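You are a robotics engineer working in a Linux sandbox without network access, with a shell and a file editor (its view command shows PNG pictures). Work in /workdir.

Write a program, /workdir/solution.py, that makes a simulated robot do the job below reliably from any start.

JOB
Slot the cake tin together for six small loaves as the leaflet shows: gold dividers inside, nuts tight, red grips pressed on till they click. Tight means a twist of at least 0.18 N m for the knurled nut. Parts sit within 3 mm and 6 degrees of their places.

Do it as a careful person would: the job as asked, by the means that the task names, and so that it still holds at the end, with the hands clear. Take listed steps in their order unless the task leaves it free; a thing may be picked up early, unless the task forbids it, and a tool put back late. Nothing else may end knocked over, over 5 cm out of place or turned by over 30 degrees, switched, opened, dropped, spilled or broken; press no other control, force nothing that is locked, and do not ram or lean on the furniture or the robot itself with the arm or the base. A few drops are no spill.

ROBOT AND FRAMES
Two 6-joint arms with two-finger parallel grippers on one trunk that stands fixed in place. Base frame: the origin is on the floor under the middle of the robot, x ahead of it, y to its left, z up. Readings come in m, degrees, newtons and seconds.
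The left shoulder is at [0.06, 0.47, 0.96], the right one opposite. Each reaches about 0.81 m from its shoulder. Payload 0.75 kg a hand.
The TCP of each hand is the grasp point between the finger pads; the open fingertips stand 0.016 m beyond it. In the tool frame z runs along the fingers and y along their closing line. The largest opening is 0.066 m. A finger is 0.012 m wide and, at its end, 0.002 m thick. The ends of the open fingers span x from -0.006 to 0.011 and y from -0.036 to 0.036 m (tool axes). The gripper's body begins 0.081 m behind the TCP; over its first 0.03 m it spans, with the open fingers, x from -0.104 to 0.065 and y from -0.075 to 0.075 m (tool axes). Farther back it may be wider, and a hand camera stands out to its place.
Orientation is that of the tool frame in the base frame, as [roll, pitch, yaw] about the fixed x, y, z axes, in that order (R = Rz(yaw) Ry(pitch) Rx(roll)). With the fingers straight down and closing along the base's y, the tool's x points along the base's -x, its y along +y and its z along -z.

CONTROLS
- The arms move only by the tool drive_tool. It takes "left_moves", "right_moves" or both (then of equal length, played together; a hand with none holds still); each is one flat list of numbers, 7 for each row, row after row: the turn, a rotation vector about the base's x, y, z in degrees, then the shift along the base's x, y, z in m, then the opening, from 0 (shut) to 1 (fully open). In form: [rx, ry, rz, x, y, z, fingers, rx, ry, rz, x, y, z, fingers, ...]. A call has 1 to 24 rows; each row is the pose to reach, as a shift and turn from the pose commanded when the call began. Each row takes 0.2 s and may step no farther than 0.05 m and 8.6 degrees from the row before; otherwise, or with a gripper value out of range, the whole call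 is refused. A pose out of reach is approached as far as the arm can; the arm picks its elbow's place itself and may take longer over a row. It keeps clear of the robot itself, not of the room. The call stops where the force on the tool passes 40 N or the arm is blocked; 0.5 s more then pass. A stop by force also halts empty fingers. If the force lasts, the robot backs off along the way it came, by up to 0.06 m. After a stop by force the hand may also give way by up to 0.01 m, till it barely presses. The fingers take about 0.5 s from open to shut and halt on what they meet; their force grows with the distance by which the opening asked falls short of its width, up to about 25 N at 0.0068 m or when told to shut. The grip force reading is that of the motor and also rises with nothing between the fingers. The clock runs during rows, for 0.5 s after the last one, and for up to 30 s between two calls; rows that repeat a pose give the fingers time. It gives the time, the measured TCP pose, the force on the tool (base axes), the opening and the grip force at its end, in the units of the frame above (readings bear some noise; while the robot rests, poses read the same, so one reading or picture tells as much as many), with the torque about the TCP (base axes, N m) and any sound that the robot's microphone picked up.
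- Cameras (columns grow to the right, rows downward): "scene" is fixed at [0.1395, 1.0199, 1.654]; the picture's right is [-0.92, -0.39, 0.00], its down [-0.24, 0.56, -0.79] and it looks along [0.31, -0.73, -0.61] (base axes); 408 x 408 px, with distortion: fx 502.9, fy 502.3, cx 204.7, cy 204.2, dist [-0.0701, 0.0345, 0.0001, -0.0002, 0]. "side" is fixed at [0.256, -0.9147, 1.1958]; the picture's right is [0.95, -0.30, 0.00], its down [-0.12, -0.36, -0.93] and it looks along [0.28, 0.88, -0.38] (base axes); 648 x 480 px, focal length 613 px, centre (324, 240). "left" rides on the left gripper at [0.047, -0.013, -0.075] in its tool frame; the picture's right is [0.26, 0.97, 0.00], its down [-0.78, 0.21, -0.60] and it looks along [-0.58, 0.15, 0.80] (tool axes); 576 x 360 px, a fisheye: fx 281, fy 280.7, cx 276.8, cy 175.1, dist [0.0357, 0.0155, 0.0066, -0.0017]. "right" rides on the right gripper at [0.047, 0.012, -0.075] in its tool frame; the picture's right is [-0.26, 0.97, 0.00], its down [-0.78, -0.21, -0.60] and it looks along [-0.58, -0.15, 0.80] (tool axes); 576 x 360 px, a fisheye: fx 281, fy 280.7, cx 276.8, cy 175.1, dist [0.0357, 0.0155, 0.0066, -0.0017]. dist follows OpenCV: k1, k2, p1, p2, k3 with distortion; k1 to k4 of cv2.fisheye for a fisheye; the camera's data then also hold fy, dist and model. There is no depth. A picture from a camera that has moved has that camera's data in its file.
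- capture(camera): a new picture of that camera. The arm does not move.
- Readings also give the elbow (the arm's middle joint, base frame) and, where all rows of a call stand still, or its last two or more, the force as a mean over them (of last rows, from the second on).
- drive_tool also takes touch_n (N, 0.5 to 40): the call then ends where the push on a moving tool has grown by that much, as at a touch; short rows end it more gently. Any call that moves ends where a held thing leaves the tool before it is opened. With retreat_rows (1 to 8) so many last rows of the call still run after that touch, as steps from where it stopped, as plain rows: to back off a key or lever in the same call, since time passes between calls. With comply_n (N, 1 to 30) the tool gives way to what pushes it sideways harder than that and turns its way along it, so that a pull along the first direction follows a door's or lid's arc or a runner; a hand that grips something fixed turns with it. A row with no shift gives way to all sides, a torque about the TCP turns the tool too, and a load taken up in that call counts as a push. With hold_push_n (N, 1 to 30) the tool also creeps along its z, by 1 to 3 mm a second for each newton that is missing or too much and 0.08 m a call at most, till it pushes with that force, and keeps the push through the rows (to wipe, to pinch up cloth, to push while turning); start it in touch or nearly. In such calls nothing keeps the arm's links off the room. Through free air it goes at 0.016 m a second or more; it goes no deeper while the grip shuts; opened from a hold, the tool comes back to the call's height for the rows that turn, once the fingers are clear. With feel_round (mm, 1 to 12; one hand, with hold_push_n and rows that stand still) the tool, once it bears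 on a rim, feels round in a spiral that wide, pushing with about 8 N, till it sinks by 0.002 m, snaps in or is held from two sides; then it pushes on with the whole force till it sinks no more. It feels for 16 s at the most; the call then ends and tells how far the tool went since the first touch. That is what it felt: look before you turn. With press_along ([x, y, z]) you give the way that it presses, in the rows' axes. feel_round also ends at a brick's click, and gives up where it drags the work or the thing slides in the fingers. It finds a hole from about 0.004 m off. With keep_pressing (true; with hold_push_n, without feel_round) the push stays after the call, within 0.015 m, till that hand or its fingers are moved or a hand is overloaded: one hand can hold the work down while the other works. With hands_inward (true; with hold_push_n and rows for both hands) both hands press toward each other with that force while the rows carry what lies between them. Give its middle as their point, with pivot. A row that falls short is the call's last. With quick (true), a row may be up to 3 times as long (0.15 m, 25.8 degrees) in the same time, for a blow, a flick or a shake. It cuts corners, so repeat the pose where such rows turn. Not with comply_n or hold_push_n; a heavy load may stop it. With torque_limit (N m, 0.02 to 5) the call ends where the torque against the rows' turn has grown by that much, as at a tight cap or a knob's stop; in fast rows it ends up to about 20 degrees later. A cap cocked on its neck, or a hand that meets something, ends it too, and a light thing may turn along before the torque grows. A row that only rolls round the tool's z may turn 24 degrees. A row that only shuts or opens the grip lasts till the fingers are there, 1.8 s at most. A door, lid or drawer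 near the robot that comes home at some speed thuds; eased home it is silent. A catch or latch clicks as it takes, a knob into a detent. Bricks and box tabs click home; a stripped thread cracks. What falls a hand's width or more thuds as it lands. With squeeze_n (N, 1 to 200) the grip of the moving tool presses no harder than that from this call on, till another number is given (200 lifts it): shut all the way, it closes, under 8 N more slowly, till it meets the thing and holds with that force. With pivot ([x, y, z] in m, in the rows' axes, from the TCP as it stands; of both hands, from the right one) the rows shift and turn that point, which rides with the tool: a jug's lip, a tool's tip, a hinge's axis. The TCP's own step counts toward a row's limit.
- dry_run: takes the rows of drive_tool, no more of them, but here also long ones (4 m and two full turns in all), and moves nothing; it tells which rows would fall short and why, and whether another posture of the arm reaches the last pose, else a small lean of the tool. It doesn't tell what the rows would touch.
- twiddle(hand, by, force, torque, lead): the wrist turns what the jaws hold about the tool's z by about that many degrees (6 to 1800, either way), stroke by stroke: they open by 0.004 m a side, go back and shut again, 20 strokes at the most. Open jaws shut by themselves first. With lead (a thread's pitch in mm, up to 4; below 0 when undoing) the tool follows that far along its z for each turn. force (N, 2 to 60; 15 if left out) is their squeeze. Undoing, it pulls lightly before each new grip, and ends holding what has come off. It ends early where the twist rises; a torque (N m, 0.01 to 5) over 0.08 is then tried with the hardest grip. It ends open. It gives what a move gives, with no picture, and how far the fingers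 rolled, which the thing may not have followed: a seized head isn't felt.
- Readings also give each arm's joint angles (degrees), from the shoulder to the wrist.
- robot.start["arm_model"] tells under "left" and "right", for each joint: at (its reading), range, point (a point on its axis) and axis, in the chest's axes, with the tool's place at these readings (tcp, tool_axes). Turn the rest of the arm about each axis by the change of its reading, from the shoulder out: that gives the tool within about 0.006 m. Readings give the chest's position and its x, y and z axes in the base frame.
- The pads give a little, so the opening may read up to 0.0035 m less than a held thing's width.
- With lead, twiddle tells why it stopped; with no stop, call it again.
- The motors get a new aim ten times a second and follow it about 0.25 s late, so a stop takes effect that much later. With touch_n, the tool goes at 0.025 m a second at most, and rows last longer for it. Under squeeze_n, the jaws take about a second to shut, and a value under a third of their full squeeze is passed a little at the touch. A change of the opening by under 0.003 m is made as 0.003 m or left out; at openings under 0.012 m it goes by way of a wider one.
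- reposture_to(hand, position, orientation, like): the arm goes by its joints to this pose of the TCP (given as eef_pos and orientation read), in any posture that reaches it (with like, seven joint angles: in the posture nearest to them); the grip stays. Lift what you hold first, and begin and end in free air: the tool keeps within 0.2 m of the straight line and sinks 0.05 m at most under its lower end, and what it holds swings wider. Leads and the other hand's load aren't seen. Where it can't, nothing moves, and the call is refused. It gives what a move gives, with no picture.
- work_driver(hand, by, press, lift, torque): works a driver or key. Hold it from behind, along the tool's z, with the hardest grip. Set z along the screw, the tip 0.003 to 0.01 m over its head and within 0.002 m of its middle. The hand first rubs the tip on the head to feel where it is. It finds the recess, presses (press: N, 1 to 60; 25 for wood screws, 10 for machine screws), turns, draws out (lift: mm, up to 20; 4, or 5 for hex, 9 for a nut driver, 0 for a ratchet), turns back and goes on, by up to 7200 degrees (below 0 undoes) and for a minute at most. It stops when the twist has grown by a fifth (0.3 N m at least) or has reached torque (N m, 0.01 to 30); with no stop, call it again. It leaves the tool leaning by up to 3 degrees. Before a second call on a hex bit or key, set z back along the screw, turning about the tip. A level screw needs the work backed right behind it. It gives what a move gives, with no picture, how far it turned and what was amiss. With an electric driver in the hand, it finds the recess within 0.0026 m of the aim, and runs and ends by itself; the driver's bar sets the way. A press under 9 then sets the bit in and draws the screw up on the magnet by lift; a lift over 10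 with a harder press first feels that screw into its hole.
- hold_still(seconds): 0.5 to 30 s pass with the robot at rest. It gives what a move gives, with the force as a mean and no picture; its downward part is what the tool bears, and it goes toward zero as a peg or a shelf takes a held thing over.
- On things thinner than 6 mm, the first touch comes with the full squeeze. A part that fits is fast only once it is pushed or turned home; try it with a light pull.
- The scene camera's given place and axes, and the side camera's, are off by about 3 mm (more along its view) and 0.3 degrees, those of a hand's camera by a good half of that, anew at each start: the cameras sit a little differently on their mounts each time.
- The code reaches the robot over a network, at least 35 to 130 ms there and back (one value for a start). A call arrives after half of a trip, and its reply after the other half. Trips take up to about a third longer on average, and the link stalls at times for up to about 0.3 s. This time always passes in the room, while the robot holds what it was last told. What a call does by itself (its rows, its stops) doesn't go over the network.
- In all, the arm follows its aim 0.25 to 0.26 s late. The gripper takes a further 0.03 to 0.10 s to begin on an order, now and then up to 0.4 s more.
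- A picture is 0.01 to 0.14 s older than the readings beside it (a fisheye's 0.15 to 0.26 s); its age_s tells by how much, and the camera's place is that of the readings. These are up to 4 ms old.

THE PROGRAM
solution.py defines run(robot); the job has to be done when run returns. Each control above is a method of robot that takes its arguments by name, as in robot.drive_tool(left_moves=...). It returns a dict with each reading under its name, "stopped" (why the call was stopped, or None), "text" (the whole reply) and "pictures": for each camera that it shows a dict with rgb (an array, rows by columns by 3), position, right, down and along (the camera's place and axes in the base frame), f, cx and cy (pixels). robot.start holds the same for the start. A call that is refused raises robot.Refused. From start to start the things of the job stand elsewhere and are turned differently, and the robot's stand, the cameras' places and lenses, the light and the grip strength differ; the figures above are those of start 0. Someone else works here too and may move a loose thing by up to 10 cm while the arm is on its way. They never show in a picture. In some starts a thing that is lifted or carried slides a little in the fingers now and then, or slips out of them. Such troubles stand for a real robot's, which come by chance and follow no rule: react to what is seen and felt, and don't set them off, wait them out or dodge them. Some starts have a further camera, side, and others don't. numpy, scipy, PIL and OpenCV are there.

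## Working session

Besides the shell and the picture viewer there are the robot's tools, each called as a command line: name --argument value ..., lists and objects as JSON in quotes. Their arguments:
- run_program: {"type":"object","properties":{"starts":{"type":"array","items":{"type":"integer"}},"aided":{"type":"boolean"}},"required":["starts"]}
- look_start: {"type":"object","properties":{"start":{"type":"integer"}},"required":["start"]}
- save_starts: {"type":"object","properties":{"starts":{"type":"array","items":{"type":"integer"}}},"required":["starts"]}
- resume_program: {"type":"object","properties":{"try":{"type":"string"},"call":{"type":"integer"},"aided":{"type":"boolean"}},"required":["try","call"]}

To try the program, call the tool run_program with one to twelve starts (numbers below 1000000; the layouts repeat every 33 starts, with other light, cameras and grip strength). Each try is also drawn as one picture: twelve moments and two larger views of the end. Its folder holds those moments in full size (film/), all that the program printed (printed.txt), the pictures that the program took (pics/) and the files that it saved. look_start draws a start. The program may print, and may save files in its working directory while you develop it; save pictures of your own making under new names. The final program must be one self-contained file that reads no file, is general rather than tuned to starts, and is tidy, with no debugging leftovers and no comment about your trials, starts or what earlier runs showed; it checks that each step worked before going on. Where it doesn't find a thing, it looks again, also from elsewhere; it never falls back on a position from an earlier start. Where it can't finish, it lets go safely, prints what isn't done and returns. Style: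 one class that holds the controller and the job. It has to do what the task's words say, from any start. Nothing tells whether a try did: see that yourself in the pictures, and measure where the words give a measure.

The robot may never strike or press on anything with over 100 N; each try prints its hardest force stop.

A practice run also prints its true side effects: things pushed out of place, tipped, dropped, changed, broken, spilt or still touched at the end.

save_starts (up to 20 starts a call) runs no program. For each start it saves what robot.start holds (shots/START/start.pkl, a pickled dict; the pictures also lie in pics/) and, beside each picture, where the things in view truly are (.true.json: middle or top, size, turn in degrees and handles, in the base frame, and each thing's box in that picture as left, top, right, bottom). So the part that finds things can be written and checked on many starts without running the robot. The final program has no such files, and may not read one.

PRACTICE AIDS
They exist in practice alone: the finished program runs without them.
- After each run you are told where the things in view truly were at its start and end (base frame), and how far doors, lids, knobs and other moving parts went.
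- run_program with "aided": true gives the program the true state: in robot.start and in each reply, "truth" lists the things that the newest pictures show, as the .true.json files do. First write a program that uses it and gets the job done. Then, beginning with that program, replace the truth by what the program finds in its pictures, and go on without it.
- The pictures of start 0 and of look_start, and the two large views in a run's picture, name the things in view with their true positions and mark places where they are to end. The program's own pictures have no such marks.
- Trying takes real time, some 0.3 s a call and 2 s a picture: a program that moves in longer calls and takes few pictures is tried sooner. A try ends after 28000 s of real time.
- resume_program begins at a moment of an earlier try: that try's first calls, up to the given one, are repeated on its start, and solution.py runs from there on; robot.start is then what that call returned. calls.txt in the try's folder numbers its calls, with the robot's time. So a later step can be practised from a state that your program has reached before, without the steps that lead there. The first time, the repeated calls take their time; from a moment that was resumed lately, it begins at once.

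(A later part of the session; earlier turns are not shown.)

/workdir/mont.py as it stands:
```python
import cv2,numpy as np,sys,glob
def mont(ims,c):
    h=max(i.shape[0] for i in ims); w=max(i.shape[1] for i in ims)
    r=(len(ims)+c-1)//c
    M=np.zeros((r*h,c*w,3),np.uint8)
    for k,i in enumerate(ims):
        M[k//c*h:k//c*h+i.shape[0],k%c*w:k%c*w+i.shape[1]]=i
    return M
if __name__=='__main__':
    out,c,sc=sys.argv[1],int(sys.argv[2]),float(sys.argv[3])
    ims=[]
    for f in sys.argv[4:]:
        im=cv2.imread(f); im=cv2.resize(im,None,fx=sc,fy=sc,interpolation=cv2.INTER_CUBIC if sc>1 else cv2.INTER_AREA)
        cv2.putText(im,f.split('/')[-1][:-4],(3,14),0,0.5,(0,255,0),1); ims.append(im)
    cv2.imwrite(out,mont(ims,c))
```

```bash
cd /workdir; cat p3_parts.py p3_s_arm.py p3_r_hand.py
```

```text
# --------------------------------------------------------------- the parts

TABLE = 0.74
PLATE_HALF, PLATE_THICK, WALL_FOOT = 0.12, 2.5 * MM, 3.8 * MM
STUD_AT, STUD_TOP, STUD_RADIUS = (0.099, 0.099), 0.084, 3 * MM
PEG_AT, PEG_HIGH = 0.108, 18 * MM
WALL_HALF, WALL_HIGH = 0.114, 0.07
LONG_ROWS, CROSS_ROWS = (-0.09, 0.0, 0.09), (-0.09, -0.03, 0.03, 0.09)
SLOT_HALF, SLOT_DEEP, SLOT_MOUTH = 1.5 * MM, 0.035, 3 * MM
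BOARD_THICK = 8 * MM
NUT_SEAT = 0.0813
SWEEP = 0.177  # room that the plate needs to turn


def wall_shape(slots, upward):
    """A wall along x, standing on its origin."""
    half, gap = MM * Y, SLOT_HALF + SLOT_MOUTH
    cut, whole, out = (WALL_HIGH, 0, Z) if upward else (0, WALL_HIGH, -Z)
    root = cut - out[2] * SLOT_DEEP
    lines = [line((-WALL_HALF + MM, 0, whole), (WALL_HALF - MM, 0, whole), half, -out, 0.5 if upward else 1)]
    lines += [line((end * WALL_HALF, 0, MM), (end * WALL_HALF, 0, WALL_HIGH - MM), half, end * X) for end in (-1, 1)]
    for slot in slots:
        lines.append(line((slot, 0, root + out[2] * MM), (slot, 0, cut - out[2] * 4 * MM), half, strip=SLOT_HALF * X))
    boxes = [((-WALL_HALF, -MM, min(root, whole)), (WALL_HALF, MM, max(root, whole)))]
    ends = [-WALL_HALF - SLOT_HALF, *slots, WALL_HALF + SLOT_HALF]
    for a, b in zip(ends, ends[1:]):
        lines.append(line((a + gap, 0, cut), (b - gap, 0, cut), half, out, 1 if upward else 0.5))
        boxes.append(((a + SLOT_HALF, -MM, min(root, cut)), (b - SLOT_HALF, MM, max(root, cut))))
    return make_shape(lines, boxes)


def wall_seat(row, crossing):
    """The place of a wall on the plate."""
    return flat(row, 0, WALL_FOOT, 90 * DEG) if crossing else flat(0, row, WALL_FOOT)


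def plate_shape():
    """The floor plate, on the table under its origin; the side walls run along x."""
    slab = (-PLATE_HALF, -PLATE_HALF, 0), (PLATE_HALF, PLATE_HALF, PLATE_THICK)
    lines, boxes = sheet_rim(*slab, 2, warmth=1), [slab]
    for x in (-PEG_AT, PEG_AT):
        for y in LONG_ROWS:
            for side in (-3.5 * MM, 3.5 * MM):
                peg = (x - 4 * MM, y + side - 2 * MM, PLATE_THICK), (x + 4 * MM, y + side + 2 * MM, PEG_HIGH)
                boxes.append(peg)
    rods = [(i * STUD_AT[0], j * STUD_AT[1], 4 * MM, STUD_TOP - MM, STUD_RADIUS, 1.0) for i in (-1, 1) for j in (-1, 1)]
    return make_shape(lines, boxes, rods)


def stand_shape(half, rows, clip_at):
    """A stand, on the table under its origin, with clips for walls that run along x."""
    board = (-half[0], -half[1], 0), (half[0], half[1], BOARD_THICK)
    lines, boxes = sheet_rim(*board, 2, trust=0.7), [board]
    for y in rows:
        for x in (-clip_at, clip_at):
            boxes.append(((x - 8 * MM, y - 5 * MM, BOARD_THICK), (x + 8 * MM, y + 5 * MM, 0.028)))
    return make_shape(lines, boxes)


LONG_WALL, CROSS_WALL = wall_shape(CROSS_ROWS, True), wall_shape(LONG_ROWS, False)
PLATE = plate_shape()
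SMALL_ROWS, LARGE_ROWS = (0.02, 0.075, 0.13), (-0.09, -0.03, 0.03, 0.09)
SMALL_STAND, LARGE_STAND = stand_shape((0.135, 0.16), SMALL_ROWS, 0.06), stand_shape((0.16, 0.135), LARGE_ROWS, 0.05)


def off_board(frame, shape, place):
    """How far a place lies outside the outline of a stand's board or the plate, and the way out in its axes."""
    local = apply(inverse(frame), place)[:2]
    beyond = np.abs(local) - shape.boxes[0, 1, :2]
    return length(beyond) if beyond.min() > 0 else beyond.max(), np.sign(local) * (beyond == beyond.max())


def seen_colours(views, points, solids):
    """The logarithms of the colours that each view shows at some points; not a number where it can't see them."""
    colours = []
    for view in views:
        camera = world(view.node)
        pixels = project(view.shot, apply(inverse(camera), points))
        seen = (in_picture(view.shot, pixels) & (pick_up(view.free, pixels[None])[0] > 0.99)
                & ~hidden(camera[:3, 3], points, solids + view.solids))
        colours.append(np.where(seen[:, None], np.log(pick_up(view.smooth, pixels[None])[0] + 10), np.nan))
    return np.array(colours)


def peg_darkness(views, frame, solids):
    """How much darker than the plate beside them the two middle pairs of pegs look, if the plate lies so."""
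    found = []
    for x in (-PEG_AT, PEG_AT):
        pegs = [(x, y * MM, z * MM) for y in (-3.5, 3.5) for z in (4, 8, 12)]
        beside = [(x - np.sign(x) * 4 * MM, y * MM, PLATE_THICK) for y in (-45, -35, -25, 25, 35, 45)]
        for light in seen_colours(views, apply(frame, pegs + beside), solids).mean(2):
            if not np.isnan(light).any():
                found.append(np.median(light[6:]) - np.sort(light[:6])[:2].mean())
    return found


def goldness(views, walls, solids):
    """For each wall, how much yellower than the others it looks."""
    face = np.array([(x * MM, 0, z * MM) for x in (-102, -75, -45, -15, 15, 45, 75, 102) for z in (45, 53, 61)])
    total = np.zeros(len(walls))
    for view in views:
        sights = np.array([unit(apply(inverse(world(wall)), world(view.node)[:3, 3]))[1] for wall in walls])
        points = np.vstack([apply(world(wall), face + np.sign(side) * MM * Y) for wall, side in zip(walls, sights)])
        colours = seen_colours([view], points, solids)[0]
        yellow = np.ma.masked_invalid(colours[:, 0] - colours[:, 2]).reshape(len(walls), -1)
        plain = (yellow.count(1) > 5) & (np.abs(sights) > 0.15)
        if plain.sum() > 1:
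            yellow = np.ma.median(yellow[plain], 1)
            total[plain] += yellow - yellow.mean()
    return total

# ---------------------------------------------------------------- the arms

def arm_geometry(start, side):
    """Link lengths and joint ranges of an arm. Joints are counted as on the right arm, in radians."""
    model = start["arm_model"][side]
    shoulder, elbow, wrist = (np.array(model["point"][i]) for i in (1, 3, 5))
    signs = np.array([-1, 1, 1, -1, 1, -1]) if side == "left" else np.ones(6)
    used = [0, 1, 3, 4, 5, 6]
    upper = elbow - shoulder
    at = np.array(model["at"])[used] * DEG
    outward = turn(signs[0] * at[0] * Z) @ X
    return Record(side=side, shoulder=shoulder + start["chest position"], upper=length(upper), fore=length(wrist - elbow),
                  span=length(model["tcp"] - wrist), crook=np.arctan2(upper @ outward, upper[2]) - at[1],
                  limits=np.sort(np.array(model["range"])[used] * DEG * signs[:, None], 1))


def forward(arm, joints):
    """The tool's pose at these joint angles, with the elbow and the wrist."""
    waist = turn(joints[0] * Z)
    elbow = arm.shoulder + arm.upper * waist @ turn((joints[1] + arm.crook) * Y) @ Z
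    forearm = waist @ turn((joints[1] + joints[2]) * Y)
    wrist = elbow + arm.fore * forearm @ Z
    axes = forearm @ turn(joints[3] * Z) @ turn(joints[4] * Y) @ turn(joints[5] * Z)
    return pose(wrist + arm.span * axes @ Z, axes), elbow, wrist


def stretch(arm, tool):
    """The distance from the shoulder to the wrist, as a share of the straight arm."""
    return length(tool[:3, 3] - arm.span * tool[:3, 2] - arm.shoulder) / (arm.upper + arm.fore)


def backward(arm, tool):
    """The joint angles of a tool pose, with the elbow up and the wrist bent down."""
    wrist = tool[:3, 3] - arm.span * tool[:3, 2] - arm.shoulder
    bend = np.arccos(np.clip((wrist @ wrist - arm.upper ** 2 - arm.fore ** 2) / (2 * arm.upper * arm.fore), -1, 1))
    waist = np.arctan2(wrist[1], wrist[0])
    lift = (np.arctan2(np.hypot(*wrist[:2]), wrist[2]) - arm.crook
            - np.arctan2(arm.fore * np.sin(bend), arm.upper + arm.fore * np.cos(bend)))
    rest = (turn(waist * Z) @ turn((lift + bend + arm.crook) * Y)).T @ tool[:3, :3]
    return np.array([waist, lift, bend + arm.crook, np.arctan2(rest[1, 2], rest[0, 2]),
                     np.arccos(np.clip(rest[2, 2], -1, 1)), np.arctan2(rest[2, 1], -rest[2, 0])])


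def jacobian(arm, joints):
    """How the tool shifts and turns, in base axes, with each joint."""
    tool, elbow, wrist = forward(arm, joints)
    pitch = turn(joints[0] * Z) @ Y
    forearm = unit(wrist - elbow)
    axes = np.array([Z, pitch, pitch, forearm, turn(joints[3] * forearm) @ pitch, tool[:3, 2]])
    points = np.array([arm.shoulder, arm.shoulder, elbow, wrist, wrist, wrist])
    return np.vstack([np.cross(axes, tool[:3, 3] - points).T, axes.T])



def gravity_torques(arm, joints):
    """A rough figure for what the arm's own weight asks of each joint."""
    tool, elbow, wrist = forward(arm, joints)
    columns = jacobian(arm, joints)
    torques = np.zeros(6)
    for mass, centre, carried_by in ((0.8, (arm.shoulder + 2 * elbow) / 3, 2), (0.75, (elbow + wrist) / 2, 3),
                                     (0.8, apply(tool, (-0.015, 0, -0.12)), 6)):
        weight = -9.81 * mass * Z
        torques[:carried_by] += (np.r_[weight, np.cross(centre - tool[:3, 3], weight)] @ columns)[:carried_by]
    return torques


SOFTNESS = DEG * np.array([0.15, 0.12, 0.2, 0.5, 0.3, 6])


def lag_model(arm, joints):
    """How far each joint sags, and half the play within which its friction holds it."""
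    torques = gravity_torques(arm, joints)
    return (SOFTNESS * (1, 1, 1, 1, 1, 0) * torques,
            DEG * (np.array([0.14, 0.05, 0.35, 0.15, 0.23, 0.1]) + np.array([0, 0.105, 0, 0, 0, 0]) * np.abs(torques)))


DRIFT = spread(0.6, 0.15)
# How far an arm may be off: joint zeros, joints' flex under load, shoulder's place, tool's place, and the rest.
ARM_DOUBT = np.r_[DEG * np.array([3, 0.7, 0.9, 4, 2.5, 3.5]), DEG * np.array([0, 0.2, 0.2, 0.2, 0.2, 0]),
                  spread((5, 4, 2.5), (0.3, 0.3, 0)), spread(0.8, 0.3), DRIFT]


def true_pose(arm, joints, errors):
    """Where the tool really is at these readings."""
    zeros, flex, base, tool, drift = errors.reshape(5, 6)
    frame = forward(arm, joints + zeros + flex * gravity_torques(arm, joints))[0]
    return pose(arm.shoulder) @ nudge(base) @ pose(-arm.shoulder) @ frame @ nudge(tool + drift)


def error_link(arm, joints, errors):
    """How the tool shifts and turns, in its own axes, with each of an arm's errors."""
    back = inverse(true_pose(arm, joints, errors))
    return np.column_stack([step_of(back @ true_pose(arm, joints, errors + change)) / 1e-5
                            for change in 1e-5 * np.eye(len(errors))])


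def arm_doubt(arm):
    """The covariance of an arm's errors: together they turn the hand by degrees, but shift it by millimetres only."""
    place = (0.45, arm.shoulder[1] / 2, 0.9)
    link = error_link(arm, backward(arm, pose(place, hand_axes(bearing(arm, place)))), 0 * ARM_DOUBT)[:3]
    doubt = np.diag(ARM_DOUBT ** 2)
    return doubt - doubt @ link.T @ np.linalg.solve(link @ doubt @ link.T + (3 * MM) ** 2 * np.eye(3), link @ doubt)


def joints_for(arm, goal):
    """The readings at which the tool really is at the goal."""
    zeros, flex, base, tool, drift = arm.errors.reshape(5, 6)
    frame = pose(arm.shoulder) @ inverse(nudge(base)) @ pose(-arm.shoulder) @ goal @ inverse(nudge(tool + drift))
    joints = backward(arm, frame) - zeros
    return joints - flex * gravity_torques(arm, joints)


EASY_REACH, FULL_REACH = 0.93, 0.972


def effort(arm, tool):
    """How awkward a pose is for an arm: 0 when easy, 1 at the limit of what it does precisely."""
    tool = shifted(tool, -arm.errors[12:15])
    joints = backward(arm, tool)
    return max(0, (stretch(arm, tool) - EASY_REACH) / (FULL_REACH - EASY_REACH), (35 - joints[4] / DEG) / 20,
               *(1.4 - np.minimum(joints - arm.limits[:, 0], arm.limits[:, 1] - joints) / (20 * DEG)))


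def within_reach(arm, tool):
    """The pose, drawn in towards the shoulder as far as needed."""
    wrist = tool[:3, 3] - arm.span * tool[:3, 2] - arm.shoulder - arm.errors[12:15]
    most = np.sqrt(max((FULL_REACH * (arm.upper + arm.fore)) ** 2 - wrist[2] ** 2, 0.01))
    return shifted(tool, wrist * (1, 1, 0) * min(0, most / length(wrist[:2]) - 1))


def bearing(arm, point):
    """The heading from an arm's shoulder to a point."""
    return np.arctan2(point[1] - arm.shoulder[1], point[0] - arm.shoulder[0])


def between(a, b, share):
    """The pose part of the way from one pose to another."""
    return pose(a[:3, 3] + share * (b[:3, 3] - a[:3, 3]), turn(share * turn_of(b @ inverse(a))) @ a[:3, :3])


def apart(a, b):
    """Distance and angle between two poses."""
    return length(a[:3, 3] - b[:3, 3]), length(turn_of(inverse(a) @ b))


HAND_BOXES = MM * np.array([[(-22, -75, -115), (22, 75, -81)], [(-104, -35, -150), (0, 35, -81)],
                            [(0, -30, -125), (65, 30, -81)], [(-35, -35, -215), (35, 35, -100)]])


def arm_solids(arm, joints, gap, tool=None):
    """Boxes that stand for an arm, with their poses."""
    read, elbow, wrist = forward(arm, joints)
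    fingers = [np.sort(np.array([(-x, gap / 2, low), (x * 0.8, gap / 2 + thick, high)]) * (1, side, 1), 0)
               for x, thick, low, high in MM * np.array([(9, 7, 0, 16), (17, 14, -20, 0), (27, 25, -81, -20)])
               for side in (-1, 1)]
    solids = [(read if tool is None else tool, np.vstack([HAND_BOXES, fingers]))]
    pitch = turn(joints[0] * Z) @ Y
    for a, b, half in ((arm.shoulder - 0.13 * Z, arm.shoulder, 0.07), (arm.shoulder, elbow, 0.05), (elbow, wrist, 0.04)):
        axes = np.column_stack([np.cross(pitch, unit(b - a)), pitch, unit(b - a)])
        solids.append((pose(a, axes), np.array([[(-half, -half, -0.03), (half, half, length(b - a) + 0.03)]])))
    return solids

# ---------------------------------------------------------------- the hand

OPEN, TIP, PAD_X = 0.066, 0.016, 3 * MM
# One finger, in tool axes with y counted outwards from its pad: three edges that show, and three convex lumps.
FINGER_EDGES = MM * np.array([[(8, 0.3, 16), (-2.3, 0.3, 16)], [(-2.3, 0.3, 16), (-26.9, 7.2, -52)],
                              [(8.1, 0.7, 16), (18.8, 22.1, -35)]])
FINGER_LUMPS = [MM * np.array([(x, y, z) for x, z, *across in lump for y in across]) for lump in (
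    [(8, 16, 0, 1), (-2.3, 16, 0, 1), (-27, -52, 7, 22), (19, -35, 5, 22), (-27, -62, 7, 25)],
    [(19, -36, 5, 25), (25, -43, 6, 25), (27, -50, 6, 25), (25, -58, 7, 25), (-25, -62, 7, 25)],
    [(19, -56, 7, 26), (19, -90, 9, 26), (-20, -56, 7, 26), (-20, -90, 9, 26)])]


BODY_LUMPS = [box_corners(*box) * MM for box in (((-104, -75, -125), (65, 75, -81)), ((30, -35, -110), (68, 35, -68)),
                                                 ((-50, -50, -230), (50, 50, -110)))]
FINGER_FACES, BODY_FACES = ([np.unique(ConvexHull(lump).equations.round(6), axis=0) for lump in lumps]
                            for lumps in (FINGER_LUMPS, BODY_LUMPS))


def hand_points(tool, gap):
    """The corners of a hand."""
    fingers = np.vstack(FINGER_LUMPS) + gap / 2 * Y
    return apply(tool, np.vstack([fingers, fingers * (1, -1, 1), *BODY_LUMPS]))


HAND_BALLS = MM * np.array([(0, 50, -98, 36), (0, -50, -98, 36), (-70, 0, -115, 52), (40, 0, -98, 46), (0, 0, -130, 55),
                            (0, 0, -195, 50), (0, 35, -50, 34), (0, -35, -50, 34), (0, 0, -5, 42)])


def hands_gap(a, b):
    """The room between two hands, for tool poses or arrays of them."""
    a, b = (np.einsum("...ij,kj->...ki", tool[..., :3, :3], HAND_BALLS[:, :3]) + tool[..., None, :3, 3]
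            for tool in (np.asarray(a), np.asarray(b)))
    return np.min(length(a[..., None, :] - b[..., None, :, :]) - np.add.outer(*[HAND_BALLS[:, 3]] * 2), (-2, -1))


def room(tool, gap, points, floor):
    """The least distance of a hand's fingers, and of its body, from these points and from the floor."""
    local = apply(inverse(tool), points)
    local = local[length(local + 0.08 * Z) < 0.2]
    folded = np.c_[local[:, 0], np.abs(local[:, 1]) - gap / 2, local[:, 2]]
    heights = hand_points(tool, gap)[:, 2] - floor
    count = 8 * len(BODY_LUMPS)
    return [min(low.min(), *((spots @ faces[:, :3].T + faces[:, 3]).max(1).min(initial=1) for faces in lumps))
            for spots, lumps, low in ((folded, FINGER_FACES, heights[:-count] + 0.01), (local, BODY_FACES, heights[-count:]))]


def pinch(point, axes, depth):
    """The tool pose with these axes whose pads are centred on a point and reach so far below it."""
    corners = np.array([(8 * MM, 0, TIP), (-2.3 * MM, 0, TIP)]) @ axes.T
    back = (-depth - (corners[:, 2].min() - corners[:, 2].mean())) / axes[2, 2]
    return pose(point + axes[:, 2] * back - corners.mean(0), axes)


def finger_shape(gap):
    return make_shape([line(*(edge + gap / 2 * Y) * (1, side, 1), np.zeros(3), spacing=2 * MM)
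                       for edge in FINGER_EDGES for side in (-1, 1)])


def finger_mask(shot, mount, gap):
    """The pixels of a hand camera that show the hand's own fingers or lie outside the lens."""
    rows, columns = shot["rgb"].shape[:2]
    grid = np.stack(np.meshgrid(np.arange(1, columns, 3), np.arange(1, rows, 3)), -1)
    sight = rays(shot, grid)
    covered = sight[:, 2] < np.cos(1.08)
    sight = sight @ mount[:3, :3].T
    for lump in FINGER_LUMPS:
        for side in (-1, 1):
            faces = ConvexHull((lump + gap / 2 * Y) * (1, side, 1) - mount[:3, 3]).equations
            closing = sight @ faces[:, :3].T
            times = -faces[:, 3] / np.where(np.abs(closing) < 1e-9, 1e-9, closing)
            enter = np.where(closing < 0, times, 0).max(1)
            covered |= enter < np.where(closing >= 0, times, 1).min(1)
    mask = cv2.resize(covered.reshape(grid.shape[:2]).astype(np.uint8), (columns, rows), interpolation=cv2.INTER_NEAREST)
    return cv2.dilate(mask, cv2.getStructuringElement(cv2.MORPH_ELLIPSE, (11, 11)))


def find_mount(shot, gap, given):
    """The camera's true place on the hand, from a picture of its own open fingers."""
    node = make_node(given)
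    fingers = make_node(np.eye(4), shape=finger_shape(gap))
    result = fit([make_view(shot, node)], [fingers], [node], spread((1.6, 1.6, 3), 0.15), draws=1000)
    return node.local if result.total > 0.3 else given
```

```bash
cd /workdir; for s in 3 7 12; do echo "=== $s"; cut -c1-230 runs/037_start$s/log.txt; done
```

```text
=== 3
   3s #7 calibrate right [-0.   0.   0.5 -4.7  0.3 -2. ] [ 0.6  0.   0.4 -5.3  0.2 -3. ]
  65s #32 slid large stand [ -0.5 -34.6  -0. ] got [  0.1 -38.2] 0.7 [ 2.3 -2.2 -0.1] y-0.1 t3
 112s #71 turned [385.  -32.2] 135 off [1.1 2.1] -0.7 [ 1.1 -1.1  0. ] y0.3 t0 ['-', '-', '-', '-']
== checkpoint 1 call 72 t=114
?
 155s #104  lowered left -0.3 F [-2.9  3.3  2.6]
 158s #108  seat err 2.1 [-2.1  0.1 -0.2 -0.1  0.1  0. ] true [ 0.8  0.1 -0.4] y0.5 t0 | plate [ 0.8 -0.6  0. ] y0.4 t0
 196s #138  lowered left -0.6 F [0.6 0.5 2.2]
 199s #142  seat err 1.3 [ 0.  -0.2 -1.  -0.  -0.2 -0.1] true [ 1.3  0.6 -1.2] y0.3 t0 | plate [ 0.8 -0.4  0. ] y0.4 t0
 240s #176  lowered left -0.2 F [-2.9  3.8  3.8]
 244s #180  seat err 1.1 [-0.6 -0.5 -0.4  0.2 -0.  -0.1] true [ 1.3  0.5 -0.6] y0.4 t0 | plate [ 1.2 -0.5  0. ] y0.5 t0
== checkpoint 2 call 181 t=246
grid [0.5 0.9 0.2] max 1.6
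 297s #227  lowered left 1.5 F [4.2 3.1 5.4]
 299s #231  seat err 2.2 [ 0.5 -0.  -1.3 -0.5 -0.1 -0.4] true [ 1.6 -1.3 -1.5] y-0.2 t0 | plate [-0.3 -0.3  0. ] y-0.8 t0
 337s #265  lowered left -0.7 F [-0.9 -0.2  5.6]
 340s #269  seat err 1.2 [ 0.4  0.1 -0.7 -0.1 -0.2 -0.1] true [ 0.9 -0.7 -0.9] y0.3 t0 | plate [ 0.9 -0.2  0. ] y-0.6 t0
 375s #302  lowered left 0.8 F [0.2 0.6 2.4]
 378s #306  seat err 3.6 [ 0.6 -0.5 -2.   1.5  0.  -0.3] true [ 2.5 -0.3 -2.2] y0.0 t0 | plate [0.8 0.4 0. ] y-0.7 t0
 411s #342  lowered left -0.6 F [-3.8 -5.3  4.4]
 413s #346  seat err 0.5 [ 0.3 -0.2 -0.3 -0.  -0.1 -0. ] true [ 1.3  0.4 -0.5] y-0.6 t0 | plate [ 2.6 -0.6  0. ] y-0.6 t0
 455s #383  lowered left 0.5 F [-2.6 -2.5  3.2]
 457s #387  seat err 0.5 [-0.   0.1  0.  -0.1 -0.  -0.1] true [ 1.3 -0.6 -0.2] y-0.5 t0 | plate [ 2.9 -0.7  0. ] y-0.4 t0
== checkpoint 3 call 388 t=460
grid [-1.  -0.6  0.2] max 1.9
 501s #420   lower left 3.3 [-1.2 -0.3] Fz 10.1
 598s #469    6.2 7.0 6.2 5.3 4.3 3.3 2.5 -157:22/22 -155:24/21 -152:35/32 -150:36/31 | z 1.5 twist 0.28 walk [ 0.4 -0.7  0.2] gap 24.1
 602s #474 nut True ['-', '-', '-', '33@821'] [ 2.3 -0.3  0. ] y0.3 t0
   [stop] 627s row 14 (left hand): the held thing left the tool; the commanded 
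   look 498 lr 0.35 n889 strain 3.4 31 43 33 29 94 15 10 25 30 55 22
 680s #522 turned [385.    4.1] -2 off [ 1.4 -0.6] -2.4 [ 0.4 -0.5  0. ] y-0.1 t0 ['-', '-', '-', '33@821']
   look 524 l 0.06 n16 strain 0.3 5 - - - - - - - - - -
 717s #554   lower left 2.3 [ 1.  -0.5] Fz 12.3
 823s #608    6.2 5.3 4.6 3.8 3.1 2.4 -156:2/7 -72:8/3 11:7/1 95:1/8 142:3/-18S 147:24/21 150:30/28 152:36/28 | z 0.6 twist 0.25 walk [ 1.  -0.6 -0.6] gap 24.1
 827s #613 nut True ['59@821', '-', '-', '33@821'] [ 0.1 -0.5  0. ] y-0.4 t0
   look 616 l 0.44 n67 strain 1.3 44 - - - - - - - - - - -
 844s #622  close False [('l', '40.7', array([2.2, 1.1, 3.6]))]
   look 627 l 0.43 n61 strain 0.5 43 - - - - - - - - - - -
   [stop] 855s row 1 (left hand): the force on the tool passed its limit at 42 
CRASH 856s RuntimeError('a move was stopped: stopped in row 1 (left hand): the force on the tool passed its limit at 42 N (the readings are from after the stop); script:2454/nuts:2345/fit_nut_on:2423/fit_nut_on:2216/fetch:1750/tak
end calls 634 t 856.0
=== 7
   3s #7 calibrate right [-1.3 -0.   0.2  2.8 -1.3  3.2] [ 2.3  0.3 -0.5 -6.4  0.6  2.5]
  75s #35 slid large stand [ -2.4 -31.5  -0. ] got [ -1.9 -29.1] 1.4 [ 3.4 -5.6  0. ] y0.1 t3
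 100s #56 turned [385.  -86.1] -50 off [ 0.1 -1.1] 2.8 [ 1.1 -3.2  0. ] y-0.2 t0 ['-', '-', '-', '-']
== checkpoint 1 call 57 t=103
?
 142s #88  lowered left -0.2 F [-1.3  0.7  2.4]
 144s #92  seat err 1.2 [-0.  -0.5 -0.6  0.2  0.1  0.1] true [ 1.2 -3.7 -0.8] y-0.2 t0 | plate [ 1.5 -3.2  0. ] y-0.3 t0
 185s #125  lowered left -0.1 F [-2.2  3.6  2.3]
 188s #129  seat err 0.8 [-0.6 -0.1 -0.4  0.  -0.1  0. ] true [ 0.8 -3.9 -0.6] y-0.2 t0 | plate [ 1.3 -3.2  0. ] y-0.2 t0
 230s #164  lowered left 0.8 F [-0.9 -1.2  2. ]
 233s #168  seat err 3.9 [ 0.9 -0.5  1.5 -3.3 -0.1 -0.1] true [ 0.4 -4.3  1.2] y-0.4 t6 | plate [ 1.8 -2.7  0. ] y-0.3 t0
 263s #199  lowered left 0.1 F [-2.7  3.5  4. ]
 265s #203  seat err 0.9 [ 0.5 -0.1 -0.2  0.4 -0.2  0.1] true [ 1.7 -3.3 -0.4] y-0.2 t0 | plate [ 1.7 -2.7  0. ] y-0.3 t0
== checkpoint 2 call 204 t=267
grid [-0.2  0.2  0.2] max 1.1
 309s #239  lowered left -0.3 F [ 1.1 -0.2  4.9]
 312s #243  seat err 1.3 [-0.7  0.3 -0.6 -0.1 -0.1 -0.2] true [ 0.9 -3.3 -0.8] y-0.4 t0 | plate [ 1.5 -3.   0. ] y-0.3 t0
 354s #281  lowered left -0.4 F [1.4 2.5 2.2]
 356s #285  seat err 1.2 [-0.3  0.4 -0.7 -0.2 -0.1 -0. ] true [ 2.3 -3.2 -0.9] y-0.3 t0 | plate [ 2.  -3.4  0. ] y-0.2 t0
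 391s #315  lowered left -1.2 F [-2.1 -1.9  1.8]
 393s #319  seat err 1.4 [-0.8  0.3 -0.5 -0.1 -0.2  0.1] true [ 0.9 -3.3 -0.7] y-0.3 t0 | plate [ 1.5 -2.9  0. ] y-0.3 t0
 435s #356  lowered left -1.2 F [1.3 0.9 1.3]
 438s #360  seat err 1.2 [ 0.1  0.5 -0.8 -0.1 -0.1  0. ] true [ 2.2 -4.  -1. ] y-0.2 t0 | plate [ 1.9 -3.4  0. ] y-0.2 t0
== checkpoint 3 call 361 t=440
grid [-0.4 -0.2  0.2] max 1.2
 483s #397   lower left 3.9 [ 0.  -0.6] Fz 11.0
 573s #443    6.2 5.3 4.4 3.6 2.6 -156:3/-2 -72:7/5 11:7/5 95:3/4 162:10/1 | z 1.0 twist 0.02 walk [-2.   0.2 -0.2] gap 24.1
 601s #458    -156:4/3 -73:9/4 10:8/6 94:8/4 144:4/-16S 149:29/25 151:38/28 | z 0.0 twist 0.24 walk [-1.2  0.4 -0. ] gap 24.0
 604s #463 nut True ['-', '1@821', '-', '-'] [ 1.1 -3.1  0. ] y0.1 t0
 630s #482 turned [385.  -84.3] -97 off [3.3 6.8] -0.2 [ 1.3 -3.5 -0. ] y-0.1 t0 ['-', '1@821', '-', '-']
 674s #520   lower left 2.6 [ 0.4 -0.3] Fz 10.5
 761s #561    6.2 5.1 4.2 3.3 2.5 -157:6/2 -73:6/5 10:10/6 95:5/5 162:7/2 | z 0.7 twist 0.03 walk [ 1.3  1.7 -0.9] gap 24.0
 789s #576    -156:6/4 -72:6/5 11:1/4 95:4/6 152:4/-18S 156:30/32 159:34/35 | z 0.0 twist 0.31 walk [ 0.6  2.5 -0.7] gap 24.0
 792s #581 nut True ['-', '1@821', '219@821', '-'] [ 1.5 -2.6 -0. ] y0.5 t0
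 824s #601 turned [397.6 -51.8] 99 off [13.4  3.3] 2.2 [ 0.1 -4.4 -0. ] y0.6 t0 ['-', '2@821', '220@821', '-']
 875s #638   lower left 3.2 [0.8 0.3] Fz 14.6
 986s #695    6.2 6.2 5.5 4.8 4.0 3.0 2.0 -157:13/9 -150:8/9 -144:20/16 -139:20/17 -134:29/28 -132:31/28 | z 1.3 twist 0.25 walk [1.7 3.2 0. ] gap 24.0
 989s #700 nut True ['309@821', '1@821', '222@821', '-'] [-0.1 -3.7 -0. ] y0.5 t0
1021s #723 turned [385.  -51.5] 99 off [3.2 0.9] -0.0 [ 0.2 -3.6 -0. ] y0.4 t0 ['309@821', '2@821', '222@821', '-']
1021s #723 move nut [328.9 311.4 753.8] [ -0.1 -11.6   2.8] y-6.0 t19
   [stop] 1040s row 6 (left hand): the held thing left the tool; the commanded p
   [sound] 1040s #734 thud, thud
CRASH 1041s RuntimeError('a move was stopped: stopped in row 6 (left hand): the held thing left the tool; the commanded pose is now the measured one') script:2454/nuts:2345/fit_nut_on:2423/fit_nut_on:2216/fetch:1749/move_part:2415
end calls 735 t 1041.2
=== 12
   3s #7 calibrate right [ 0.6 -0.   0.3 -4.5 -1.   0.6] [ 0.1 -0.1 -0.1 -0.9  1.7 -0.8]
  79s #40 slid large stand [ -2.  -35.4  -0. ] got [ -1.9 -34.2] 0.8 [-4.8  0.7  0.5] y-0.3 t3
 106s #62 turned [385.  -79.1] -50 off [6.2 7. ] 4.1 [-2.8  1.9  0. ] y0.1 t0 ['-', '-', '-', '-']
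== checkpoint 1 call 63 t=109
?
 151s #95  lowered left -0.2 F [0.6 0.1 4.1]
 153s #99  seat err 1.3 [ 0.7  0.2 -0.6 -0.1  0.1  0.1] true [-3.3  2.5 -0.8] y0.2 t0 | plate [-2.7  2.2  0. ] y0.1 t0
 197s #134  lowered left -0.3 F [ 0.3 -1.7  3. ]
 200s #138  seat err 2.7 [ 1.4  0.1  0.9  1.8 -0.2  0. ] true [-1.9  4.   0.7] y0.2 t4 | plate [-2.4  2.3  0. ] y0.1 t0
 242s #180  lowered left -0.5 F [-1.3  2.5  7.2]
 244s #184  seat err 4.5 [ 0.7 -0.1  0.5 -3.5 -0.2 -0.1] true [-4.   2.4  0.2] y0.1 t6 | plate [-2.4  2.2  0. ] y0.2 t0
 275s #213  lowered left -0.2 F [ 0.5 -0.3  2.5]
 278s #217  seat err 1.4 [ 0.6  0.2 -0.9 -0.1 -0.2  0. ] true [-2.3  2.4 -1.1] y0.2 t0 | plate [-2.3  2.2  0. ] y0.1 t0
 320s #251  lowered left 0.2 F [-3.3  6.2  2. ]
 322s #255  seat err 1.4 [-0.9 -0.1 -0.6  0.2 -0.1 -0. ] true [-2.2  2.8 -0.8] y0.3 t0 | plate [-2.4  2.2  0. ] y0.3 t0
== checkpoint 2 call 256 t=324
grid [0.5 0.  0.2] max 1.8
 376s #302  lowered left -0.0 F [-1.1 -0.3  3.2]
 379s #306  seat err 4.4 [-2.6 -0.6 -1.5  1.8  0.1 -0.2] true [-3.2  0.9 -1.7] y-0.1 t0 | plate [-1.2  3.4  0. ] y0.2 t0
 427s #358  lowered left 33.7 F [-2.5 -4.  19.1]
 430s #362  seat err 37.0 [ 0.5 -0.3 32.7  1.1  2.1 -0.1] true [-2.6  2.3 -1.5] y-0.1 t4 | plate [-2.1  2.5  0. ] y0.0 t0
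 472s #408  lowered left 34.2 F [-0.5  0.1 17.1]
 474s #412  seat err 35.6 [ 5.4 -0.7 34.5 -0.1 -0.3 -0.1] true [-3.1  2.7 -0.7] y-0.0 t0 | plate [-1.9  2.2  0. ] y0.1 t0
 522s #463  lowered left 0.9 F [1.  0.1 4. ]
 525s #467  seat err 1.3 [-0.2 -1.  -0.  -0.  -0.2  0.1] true [-3.   2.8 -0.2] y0.5 t0 | plate [-2.4  2.   0. ] y0.4 t0
 567s #503  lowered left -0.1 F [-0.1 -1.6  0.7]
 569s #507  seat err 1.3 [-0.6 -1.  -0.1  0.1  0.   0.1] true [-2.7  1.8 -0.3] y-0.5 t0 | plate [-2.   1.6  0. ] y0.4 t0
 605s #538  lowered left -0.3 F [-2.1 -3.3  5.9]
 608s #542  seat err 0.7 [-0.  -0.7  0.1 -0.  -0.1  0. ] true [-3.2  3.  -0.1] y0.3 t0 | plate [-2.5  2.   0. ] y0.2 t0
 652s #582  lowered left -0.2 F [0.  0.9 6. ]
 654s #586  seat err 1.1 [-0.5 -0.7 -0.1  0.1 -0.1 -0. ] true [-2.9  2.3 -0.3] y0.2 t0 | plate [-2.   1.8  0. ] y0.3 t0
== checkpoint 3 call 587 t=656
grid [ 1.6 -0.2  0.2] max 2.0
 703s #627   lower left 6.4 [-0.5 -0.8] Fz 5.5
 710s #636   lower left 3.3 [0.1 0.3] Fz 12.5
 784s #673    6.2 5.9 4.9 3.9 2.9 -157:10/0 -72:6/12 | z 1.6 twist 0.00 walk [-5.6 -0.6  0.6] gap 24.0
 796s #682    -156:5/0 -73:14/8 | z 1.3 twist 0.00 walk [-5.5 -0.6  0.6] gap 24.0
 812s #692    -156:6/6 -73:10/6 11:5/10 | z 0.9 twist 0.05 walk [-5.2 -3.5  1.2] gap 24.2
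 832s #704    -156:0/-4 -72:4/9 -66:10/9 -59:3/7 24:7/4 | z 0.5 twist 0.06 walk [-5.1 -4.6  0.3] gap 24.0
 850s #717    -156:4/0 -72:6/7 -63:4/-13S -58:33/33 -56:27/30 | z 0.7 twist 0.27 walk [ 0.2 -0.5 -0.3] gap 24.0
 854s #722 nut True ['-', '61@821', '-', '-'] [-2.3  2.1  0. ] y-0.4 t0
 884s #743 turned [385.  -78.4] -96 off [0.4 0.9] -0.4 [-2.6  2.6  0. ] y0.3 t0 ['-', '61@821', '-', '-']
 928s #780   lower left 6.8 [ 0.4 -1.3] Fz 13.9
 935s #789   lower left 3.1 [-0.1  0. ] Fz 8.2
1021s #832    6.2 5.1 4.3 3.5 2.6 -157:9/4 -72:7/1 11:6/5 94:10/3 162:5/1 | z 0.9 twist 0.01 walk [ 0.7 -0.3 -0.4] gap 25.4
1044s #843    -156:9/0 -72:10/8 11:8/5 95:10/5 154:4/-19S 158:37/28 | z 0.0 twist 0.02 walk [ 0.4 -0.6 -0.3] gap 24.2
1055s #851    -157:17/11 -151:30/19 -148:37/32 -145:37/36 | z 0.1 twist 0.31 walk [0.2 0.3 0. ] gap 24.0
1059s #856 nut True ['-', '61@821', '296@821', '-'] [-2.8  2.5  0. ] y0.0 t0
1087s #876 turned [392.1 -78.4] -178 off [4.7 6.1] -0.2 [-4.2  2.7 -0. ] y-0.1 t0 ['-', '61@821', '295@821', '-']
CRASH 1276s RuntimeError("can't get hold of a nut") script:2454/nuts:2345/fit_nut_on:2423/fit_nut_on:2216/fetch:1752
end calls 948 t 1275.5
```

```bash
cd /workdir; cat p3_q_loose.py; grep -n "^def " p2_vis.py p2_w_sweep.py; cat lp.py rv.py
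```

```text
# ---------------------------------------------------------- nuts and grips

NUT_RADIUS, NUT_HALF = 13.4 * MM, 7.5 * MM
GRIP_HALF, GRIP_ROOT = MM * np.array([22, 8, 11.5]), 2.7 * MM
NUT_START, NUT_HOLD, NUT_OPENING, PITCH = 0.0875, 0.013, 0.043, 1 * MM
STROKE, LIGHT_SQUEEZE, TIGHT_TWIST, WRIST_FRICTION = 163 * DEG, 10, 0.235, 0.03
SEARCH_LOW, SEARCH_HIGH = (0.2, -0.3), (0.75, 0.72)


def nut_shape(on_wood):
    """A nut around its middle, with the face that shows towards z: seen from afar on the wood, or from close by."""
    if on_wood:
        rim, hole = ring(NUT_HALF * Z, NUT_RADIUS, 0, 28), ring(NUT_HALF * Z, 2.9 * MM, 0, 10, trust=0.7)
        rim[:, 13] = 1
    else:
        face = (NUT_HALF - MM) * Z
        rim, hole = ring(face, 13.1 * MM, 0, 28, trust=0.6), ring(face, 3.25 * MM, 0, 16, trust=1.5)
    core = np.array([0.68 * NUT_RADIUS, 0.68 * NUT_RADIUS, rim[0, 2]])
    shape = make_shape([rim, hole], [(-core, core)])
    shape.points = np.vstack([rim[:, :3], rim[::2, :3] * (1, 1, -1)])
    return shape


def grip_shape():
    """A grip around its middle, along x, with its slot open towards -z."""
    x, y, z = GRIP_HALF
    lines = box_edges(-GRIP_HALF + 0.2 * MM, GRIP_HALF - 0.2 * MM, spacing=2.5 * MM)
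    boxes = [((-x, -y, GRIP_ROOT), (x, y, z))]
    for side in (-1, 1):
        lines.append(line((-x, side * y, GRIP_ROOT), (x, side * y, GRIP_ROOT), np.zeros(3), trust=1.5,
                          strip=0.6 * MM * Z, spacing=2.5 * MM))
        lines.append(line((-x, side * 2.7 * MM, -z), (x, side * 2.7 * MM, -z), np.zeros(3), spacing=2.5 * MM))
        boxes.append(np.sort([(-x, side * MM, -z), (x, side * y, GRIP_ROOT)], 0))
    return make_shape(lines, boxes)


NUT, TAKEN_NUT, GRIP = nut_shape(True), nut_shape(False), grip_shape()


def grip_seat(row):
    """The place of a grip on the plate."""
    return pose((0, row, WALL_FOOT + WALL_HIGH - GRIP_ROOT))


def spot_nuts(view, solids, low=SEARCH_LOW, high=SEARCH_HIGH):
    """Places where a view shows a dark hole in a grey disc, the likeliest first."""
    grid = table_grid(low, high, TABLE + 0.019, MM)
    pixels, seen = grid_pixels(view, grid, solids)
    logs = np.log(pick_up(view.smooth, pixels, 255) + 10)
    light, cool = cv2.GaussianBlur(logs.mean(2), (0, 0), 0.8), logs[..., 2] - logs[..., 0]
    around = np.zeros((17, 17), np.uint8)
    around[tuple(np.round(circle(7.5, 24) + 8).astype(int).T)] = 1
    hole = np.where(seen, cv2.erode(light, around) - light, 0)
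    spots = np.argwhere((hole > 0.04) & (hole == cv2.dilate(hole, np.ones((11, 11), np.uint8))))
    if not len(spots):
        return []
    inner, outer = (pick_up(cool, spots[:, None, ::-1] + circle(radius)) for radius in (8, 20))
    merit = np.sqrt(hole[tuple(spots.T)]) * (np.percentile(inner, 20, 1) - np.percentile(outer, 60, 1))
    return [pose(grid[tuple(spots[i])]) for i in np.argsort(-merit)[:8] if merit[i] > 0.004]


def redness(view):
    """How surely each pixel shows red plastic, from 0 to 1."""
    if view.red is None:
        logs = np.log(view.smooth + 8)
        red = logs[..., 0] - 2 * logs[..., 1] + logs[..., 2]
        view.red = np.clip((red - np.median(red) - 0.17) / 0.16, 0, 1) * (logs[..., 0] - logs[..., 1] > 0.3)
    return view.red


def spot_grips(view, solids, low=SEARCH_LOW, high=SEARCH_HIGH):
    """Level poses of the red patches in a view that are as large as a grip, along their length."""
    grid = table_grid(low, high, TABLE + 0.017, 2 * MM)
    pixels, seen = grid_pixels(view, grid, solids)
    count, labels = cv2.connectedComponents(((pick_up(redness(view), pixels) > 0.5) & seen).astype(np.uint8))
    found = []
    for label in np.flatnonzero(np.bincount(labels.ravel())[1:] * 4 > 300) + 1:
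        points = grid[labels == label].astype(np.float32)
        middle, size, angle = cv2.minAreaRect(points[:, :2] / MM)
        if max(size) < 110:
            found.append(flat(*np.multiply(middle, MM), points[0, 2], (angle + 90 * (size[1] > size[0])) * DEG))
    return found


def red_overlap(view, grip):
    """The pixels around a grip's outline that the picture's red agrees with, and those that it doesn't."""
    pixels = project(view.shot, apply(inverse(world(view.node)) @ grip, box_corners(-GRIP_HALF, GRIP_HALF)))
    if not in_picture(view.shot, pixels, -40).all():
        return 0.0, 0.0
    drawn = np.zeros(view.free.shape, np.uint8)
    cv2.fillConvexPoly(drawn, cv2.convexHull(np.round(pixels * 16).astype(np.int32)), 255, cv2.LINE_AA, 4)
    near = (cv2.dilate(drawn, np.ones((15, 15), np.uint8)) > 0) * view.free * (view.smooth[..., 0] > 0.4 * view.level)
    drawn, red = drawn / 255, redness(view)
    return np.sum(near * np.minimum(drawn, red)), np.sum(near * np.abs(drawn - red))


def dark_marks(view, grip):
    """How well the dark lines on a grip's faces agree with its groove and slot, from -1 to 1."""
    to_camera = inverse(world(view.node)) @ grip

    def darkness(middle, across, width):
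        offsets = np.add.outer(np.linspace(-1, 1, 5) * MM, np.array([-1, 0, 1]) * width).ravel()
        points = middle + offsets[:, None, None] * across + np.linspace(-16, 16, 9)[:, None] * MM * X
        pixels = project(view.shot, apply(to_camera, points))
        seen = (pick_up(view.free, pixels) > 0.99).all(0)
        if seen.sum() < 3:
            return 0.0
        light = np.log(pick_up(view.smooth, pixels).sum(2) + 20)[:, seen].mean(1).reshape(-1, 3)
        return np.clip(np.max(light[:, ::2].min(1) - light[:, 1]) / (25 * width), 0, 1)

    agreement = 0.0
    for normal in (Y, -Y, Z, -Z):
        face = normal * GRIP_HALF
        facing = np.clip(2 * unit(inverse(to_camera)[:3, 3] - face) @ normal - 0.6, 0, 1)
        if normal[1]:
            agreement += facing * (darkness(face + GRIP_ROOT * Z, Z, 2.5 * MM) - darkness(face - GRIP_ROOT * Z, Z, 2.5 * MM))
        else:
            agreement += facing * (0.5 - darkness(face, Y, 5 * MM)) * normal[2]
    return agreement


def slide_to(frame, eye, height):
    """The pose, slid along the line of sight to a height."""
    return pose(eye + (frame[:3, 3] - eye) * (height - eye[2]) / (frame[2, 3] - eye[2]), frame)


def fit_nut(views, spot, floors, edge, others):
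    """The pose of a nut whose hole shows at a spot: flat on one of the floors, or leaning on an edge."""
    eye, results = world(views[-1].node)[:3, 3], []
    rests = [(floor, 0) for floor in floors] + [(TABLE, lean * DEG) for lean in (22, 38) if edge is not None]
    for floor, lean in rests:
        face = pose(spot[:3, 3], turn((edge or 0) * Z) @ turn(lean * Y))
        face = slide_to(face, eye, floor + NUT_RADIUS * np.sin(lean) + 2 * NUT_HALF * np.cos(lean))
        node = make_node(face @ pose(-NUT_HALF * Z), None, NUT)
        doubt = spread((3, 3, 0.8), (2, 5, 0) if lean else (0.4, 0.4, 0))
        merit = fit(views, [node], [node], doubt, others, draws=400, rounds=3).total
        results.append(Record(frame=node.local, merit=merit, flat=not lean))
    return max(results, key=lambda result: result.merit + 0.05 * result.flat)


def fit_grip(views, spot, floors, edge, others):
    """The pose of a grip near a level spot, whichever way up it lies."""
    eye, results = world(views[-1].node)[:3, 3], []
    for quarter in range(4):
        node = make_node(shifted(spot, -4 * MM * Z))
        grip = make_node(pose(axes=turn(quarter * 90 * DEG * X)), node, GRIP)
        loose = fit(views, [grip], [node], spread((3, 3, 4), (10, 6, 6)), others, draws=1200, rounds=3)
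        level, low = flat(*node.local[:3, 3], yaw_of(node.local)), apply(world(grip), GRIP.points)[:, 2].min()
        frame = slide_to(world(grip), eye, level[2, 3] + TABLE - low) if low < TABLE + 9 * MM else world(grip)
        result = Record(frame=frame, merit=loose.total - 0.01 * loose.strain ** 2, flat=False)
        for height in np.add(floors, GRIP_HALF[2 - quarter % 2]):
            if abs(height - level[2, 3]) < 9 * MM and not result.flat:
                node.local = slide_to(level, eye, height)
                lying = fit(views, [grip], [node], spread((2, 2, 0.6), (0.4, 0.4, 3)), others, draws=300)
                if lying.total > (0.6 if edge is None else 0.85) * loose.total:
                    result = Record(frame=world(grip), merit=lying.total, flat=True)
        agree, differ = np.sum([red_overlap(view, result.frame) for view in views], 0)
        result.merit += 2 * (agree / (agree + differ + 1) - 0.8)
        result.merit += 0.3 * np.mean([dark_marks(view, result.frame) for view in views])
        results.append(result)
    return max(results, key=lambda result: result.merit)


def roll_cost(arm, part, frame):
    """How badly it serves to let go of a nut or grip in this pose: nuts are wanted flat, grips on their slots.

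    A grip that stays on its side should at least be turned, best with its slot to the arm's right.
    """
    tilt = angle_between(frame[:3, 2], Z) / DEG
    if part.name == "nut":
        return np.interp(tilt, (0, 42, 50), (0, 2, 20))
    slot = np.arctan2(-frame[1, 2], -frame[0, 2]) - bearing(arm, frame[:3, 3])
    awkward = 1 + np.sin(slot) + 3 * (apart(frame, world(part))[1] < 30 * DEG)
    return np.interp(tilt, (0, 18, 30, 45, 90, 125, 145), (0, 1.5, 12, 12, 8, 10, 22)) + awkward * (tilt > 30)
p2_vis.py:4:def camera_pose(shot):
p2_vis.py:9:def project(shot, points):
p2_vis.py:30:def rays(shot, pixels):
p2_vis.py:42:def pick_up(image, pixels, outside=0):
p2_vis.py:49:def in_picture(shot, pixels, border=3):
p2_vis.py:54:def make_view(shot, node, blocked=None, solids=()):
p2_vis.py:71:def make_node(frame, parent=None, shape=None, name=""):
p2_vis.py:75:def hang(node, parent):
p2_vis.py:81:def without(nodes, *unwanted):
p2_vis.py:85:def solids_of(bodies):
p2_vis.py:89:def world(node):
p2_vis.py:93:def hangs_on(node, other):
p2_vis.py:97:def make_shape(lines, boxes=(), rods=()):
p2_vis.py:111:def line(a, b, half, normal=(0, 0, 0), trust=1.0, warmth=0, strip=(0, 0, 0), spacing=4 * MM):
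p2_vis.py:118:def ring(centre, radius, half, count, trust=1.0):
p2_vis.py:125:def sheet_rim(low, high, thin, sides=None, **options):
p2_vis.py:140:def box_edges(low, high, **options):
p2_vis.py:154:def hidden(eye, points, solids, slack=1.2 * MM):
p2_vis.py:168:def outline(shape, eye):
p2_vis.py:186:def edge_samples(view, bodies, solids):
p2_vis.py:225:def edge_profiles(view, samples, shifts):
p2_vis.py:250:def measure(views, bodies, solids, free, scale, reach):
p2_vis.py:281:def match(seen, step, tolerance):
p2_vis.py:289:def settle(seen, state, step, tolerances):
p2_vis.py:300:def search(seen, state, count):
p2_vis.py:326:def fit(views, bodies, nodes, scale, others=(), draws=2500, rounds=2):
p2_w_sweep.py:5:def table_grid(low, high, height, size):
p2_w_sweep.py:11:def grid_pixels(view, grid, solids):
p2_w_sweep.py:21:def edge_maps(views, grid, solids, angles):
p2_w_sweep.py:40:def sweep(views, node, bodies, low, high, yaws, solids=(), size=4 * MM, count=3):
import sys,glob,os,cv2,numpy as np
run,n=sys.argv[1],int(sys.argv[2]); cols=int(sys.argv[3]) if len(sys.argv)>3 else 3; skip=int(sys.argv[4]) if len(sys.argv)>4 else 0
F=sorted(glob.glob(f'/workdir/runs/{run}/pics/*.png'),key=lambda s:int(os.path.basename(s).split('_')[0])); F=F[len(F)-n-skip:len(F)-skip]
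I=[]
for f in F:
    im=cv2.imread(f); s=min(480/im.shape[1],300/im.shape[0]); im=cv2.resize(im,None,fx=s,fy=s,interpolation=cv2.INTER_AREA); c=np.zeros((300,480,3),np.uint8); c[:im.shape[0],:im.shape[1]]=im
    cv2.putText(c,os.path.basename(f)[:-4],(4,16),0,0.55,(0,255,255),2); I.append(c)
while len(I)%cols: I.append(I[0]*0)
cv2.imwrite('/workdir/v/a.png',np.vstack([np.hstack(I[i:i+cols]) for i in range(0,len(I),cols)]))
import pickle,sys,glob,json,os
exec(''.join(open(f).read() for f in sorted(glob.glob('/workdir/p[1-4]_*.py'))))
from mont import mont
from truthutil import truth
_d=open('/workdir/dev.py').read(); exec(_d[_d.index('def draw'):])
np.set_printoptions(precision=4,suppress=True,linewidth=200)
def job_of(run,k=-1):
    fs=sorted(glob.glob(f'/workdir/runs/{run}/ck_*.pkl'),key=lambda f:float(f.split('ck_')[1][:-4]))
    index,state,n=pickle.load(open(fs[k],'rb')); j=TinFitter.__new__(TinFitter); j.__dict__.update(state); return j
def shot_of(run,name):
    s=json.load(open(f'/workdir/runs/{run}/pics/{name}.json')); s['rgb']=cv2.imread(f'/workdir/runs/{run}/pics/{name}.png')[...,::-1].copy(); return s
def view_of(j,run,name):
    s=shot_of(run,name); j.robot=Record(capture=lambda camera:dict(pictures={camera:s})); return j.hand_view(j.left if 'left' in name else j.right)
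def last_pics(run,n=2): return sorted((os.path.basename(f)[:-4] for f in glob.glob(f'/workdir/runs/{run}/pics/*.png')),key=lambda s:int(s.split('_')[0]))[-n:]
```

```bash
cd /workdir; tail -15 runs/037_start12/calls.txt | cut -c1-200; ls runs/037_start12 | head -20; python lp.py 037_start12 6 3
```

```text
934 1239.2 s capture
935 1243.9 s drive_tool
936 1244.2 s capture
937 1249.3 s drive_tool
938 1249.7 s capture
939 1254.8 s drive_tool
940 1255.1 s capture
941 1260.1 s drive_tool
942 1260.5 s capture
943 1265.4 s drive_tool
944 1265.8 s capture
945 1270.5 s drive_tool
946 1270.9 s capture
947 1275.5 s drive_tool
948 1275.9 s capture
calls.txt
ck_108.90.pkl
ck_324.20.pkl
ck_656.00.pkl
ck_9999.pkl
film
film.png
log.txt
pics
printed.txt
solution.py
```

```bash
cd /workdir; python lp.py 037_start12 12 4 0; ls runs/037_start12/pics | grep png | sort -n | tail -40 | tr '\n' ' '
```

```text
912_left.png 913_right.png 929_left.png 930_right.png 932_left.png 934_left.png 936_left.png 938_left.png 940_left.png 943_left.png 945_left.png 947_left.png 949_left.png 951_left.png 953_left.png 955_left.png 957_left.png 959_left.png 961_left.png 963_left.png 965_left.png 968_left.png 970_left.png 972_left.png 974_left.png 976_left.png 978_left.png 980_left.png 982_left.png 984_left.png 986_left.png 988_left.png 990_left.png 993_left.png 995_left.png 997_left.png 999_left.png 1001_left.png 1003_left.png 1005_left.png 
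```

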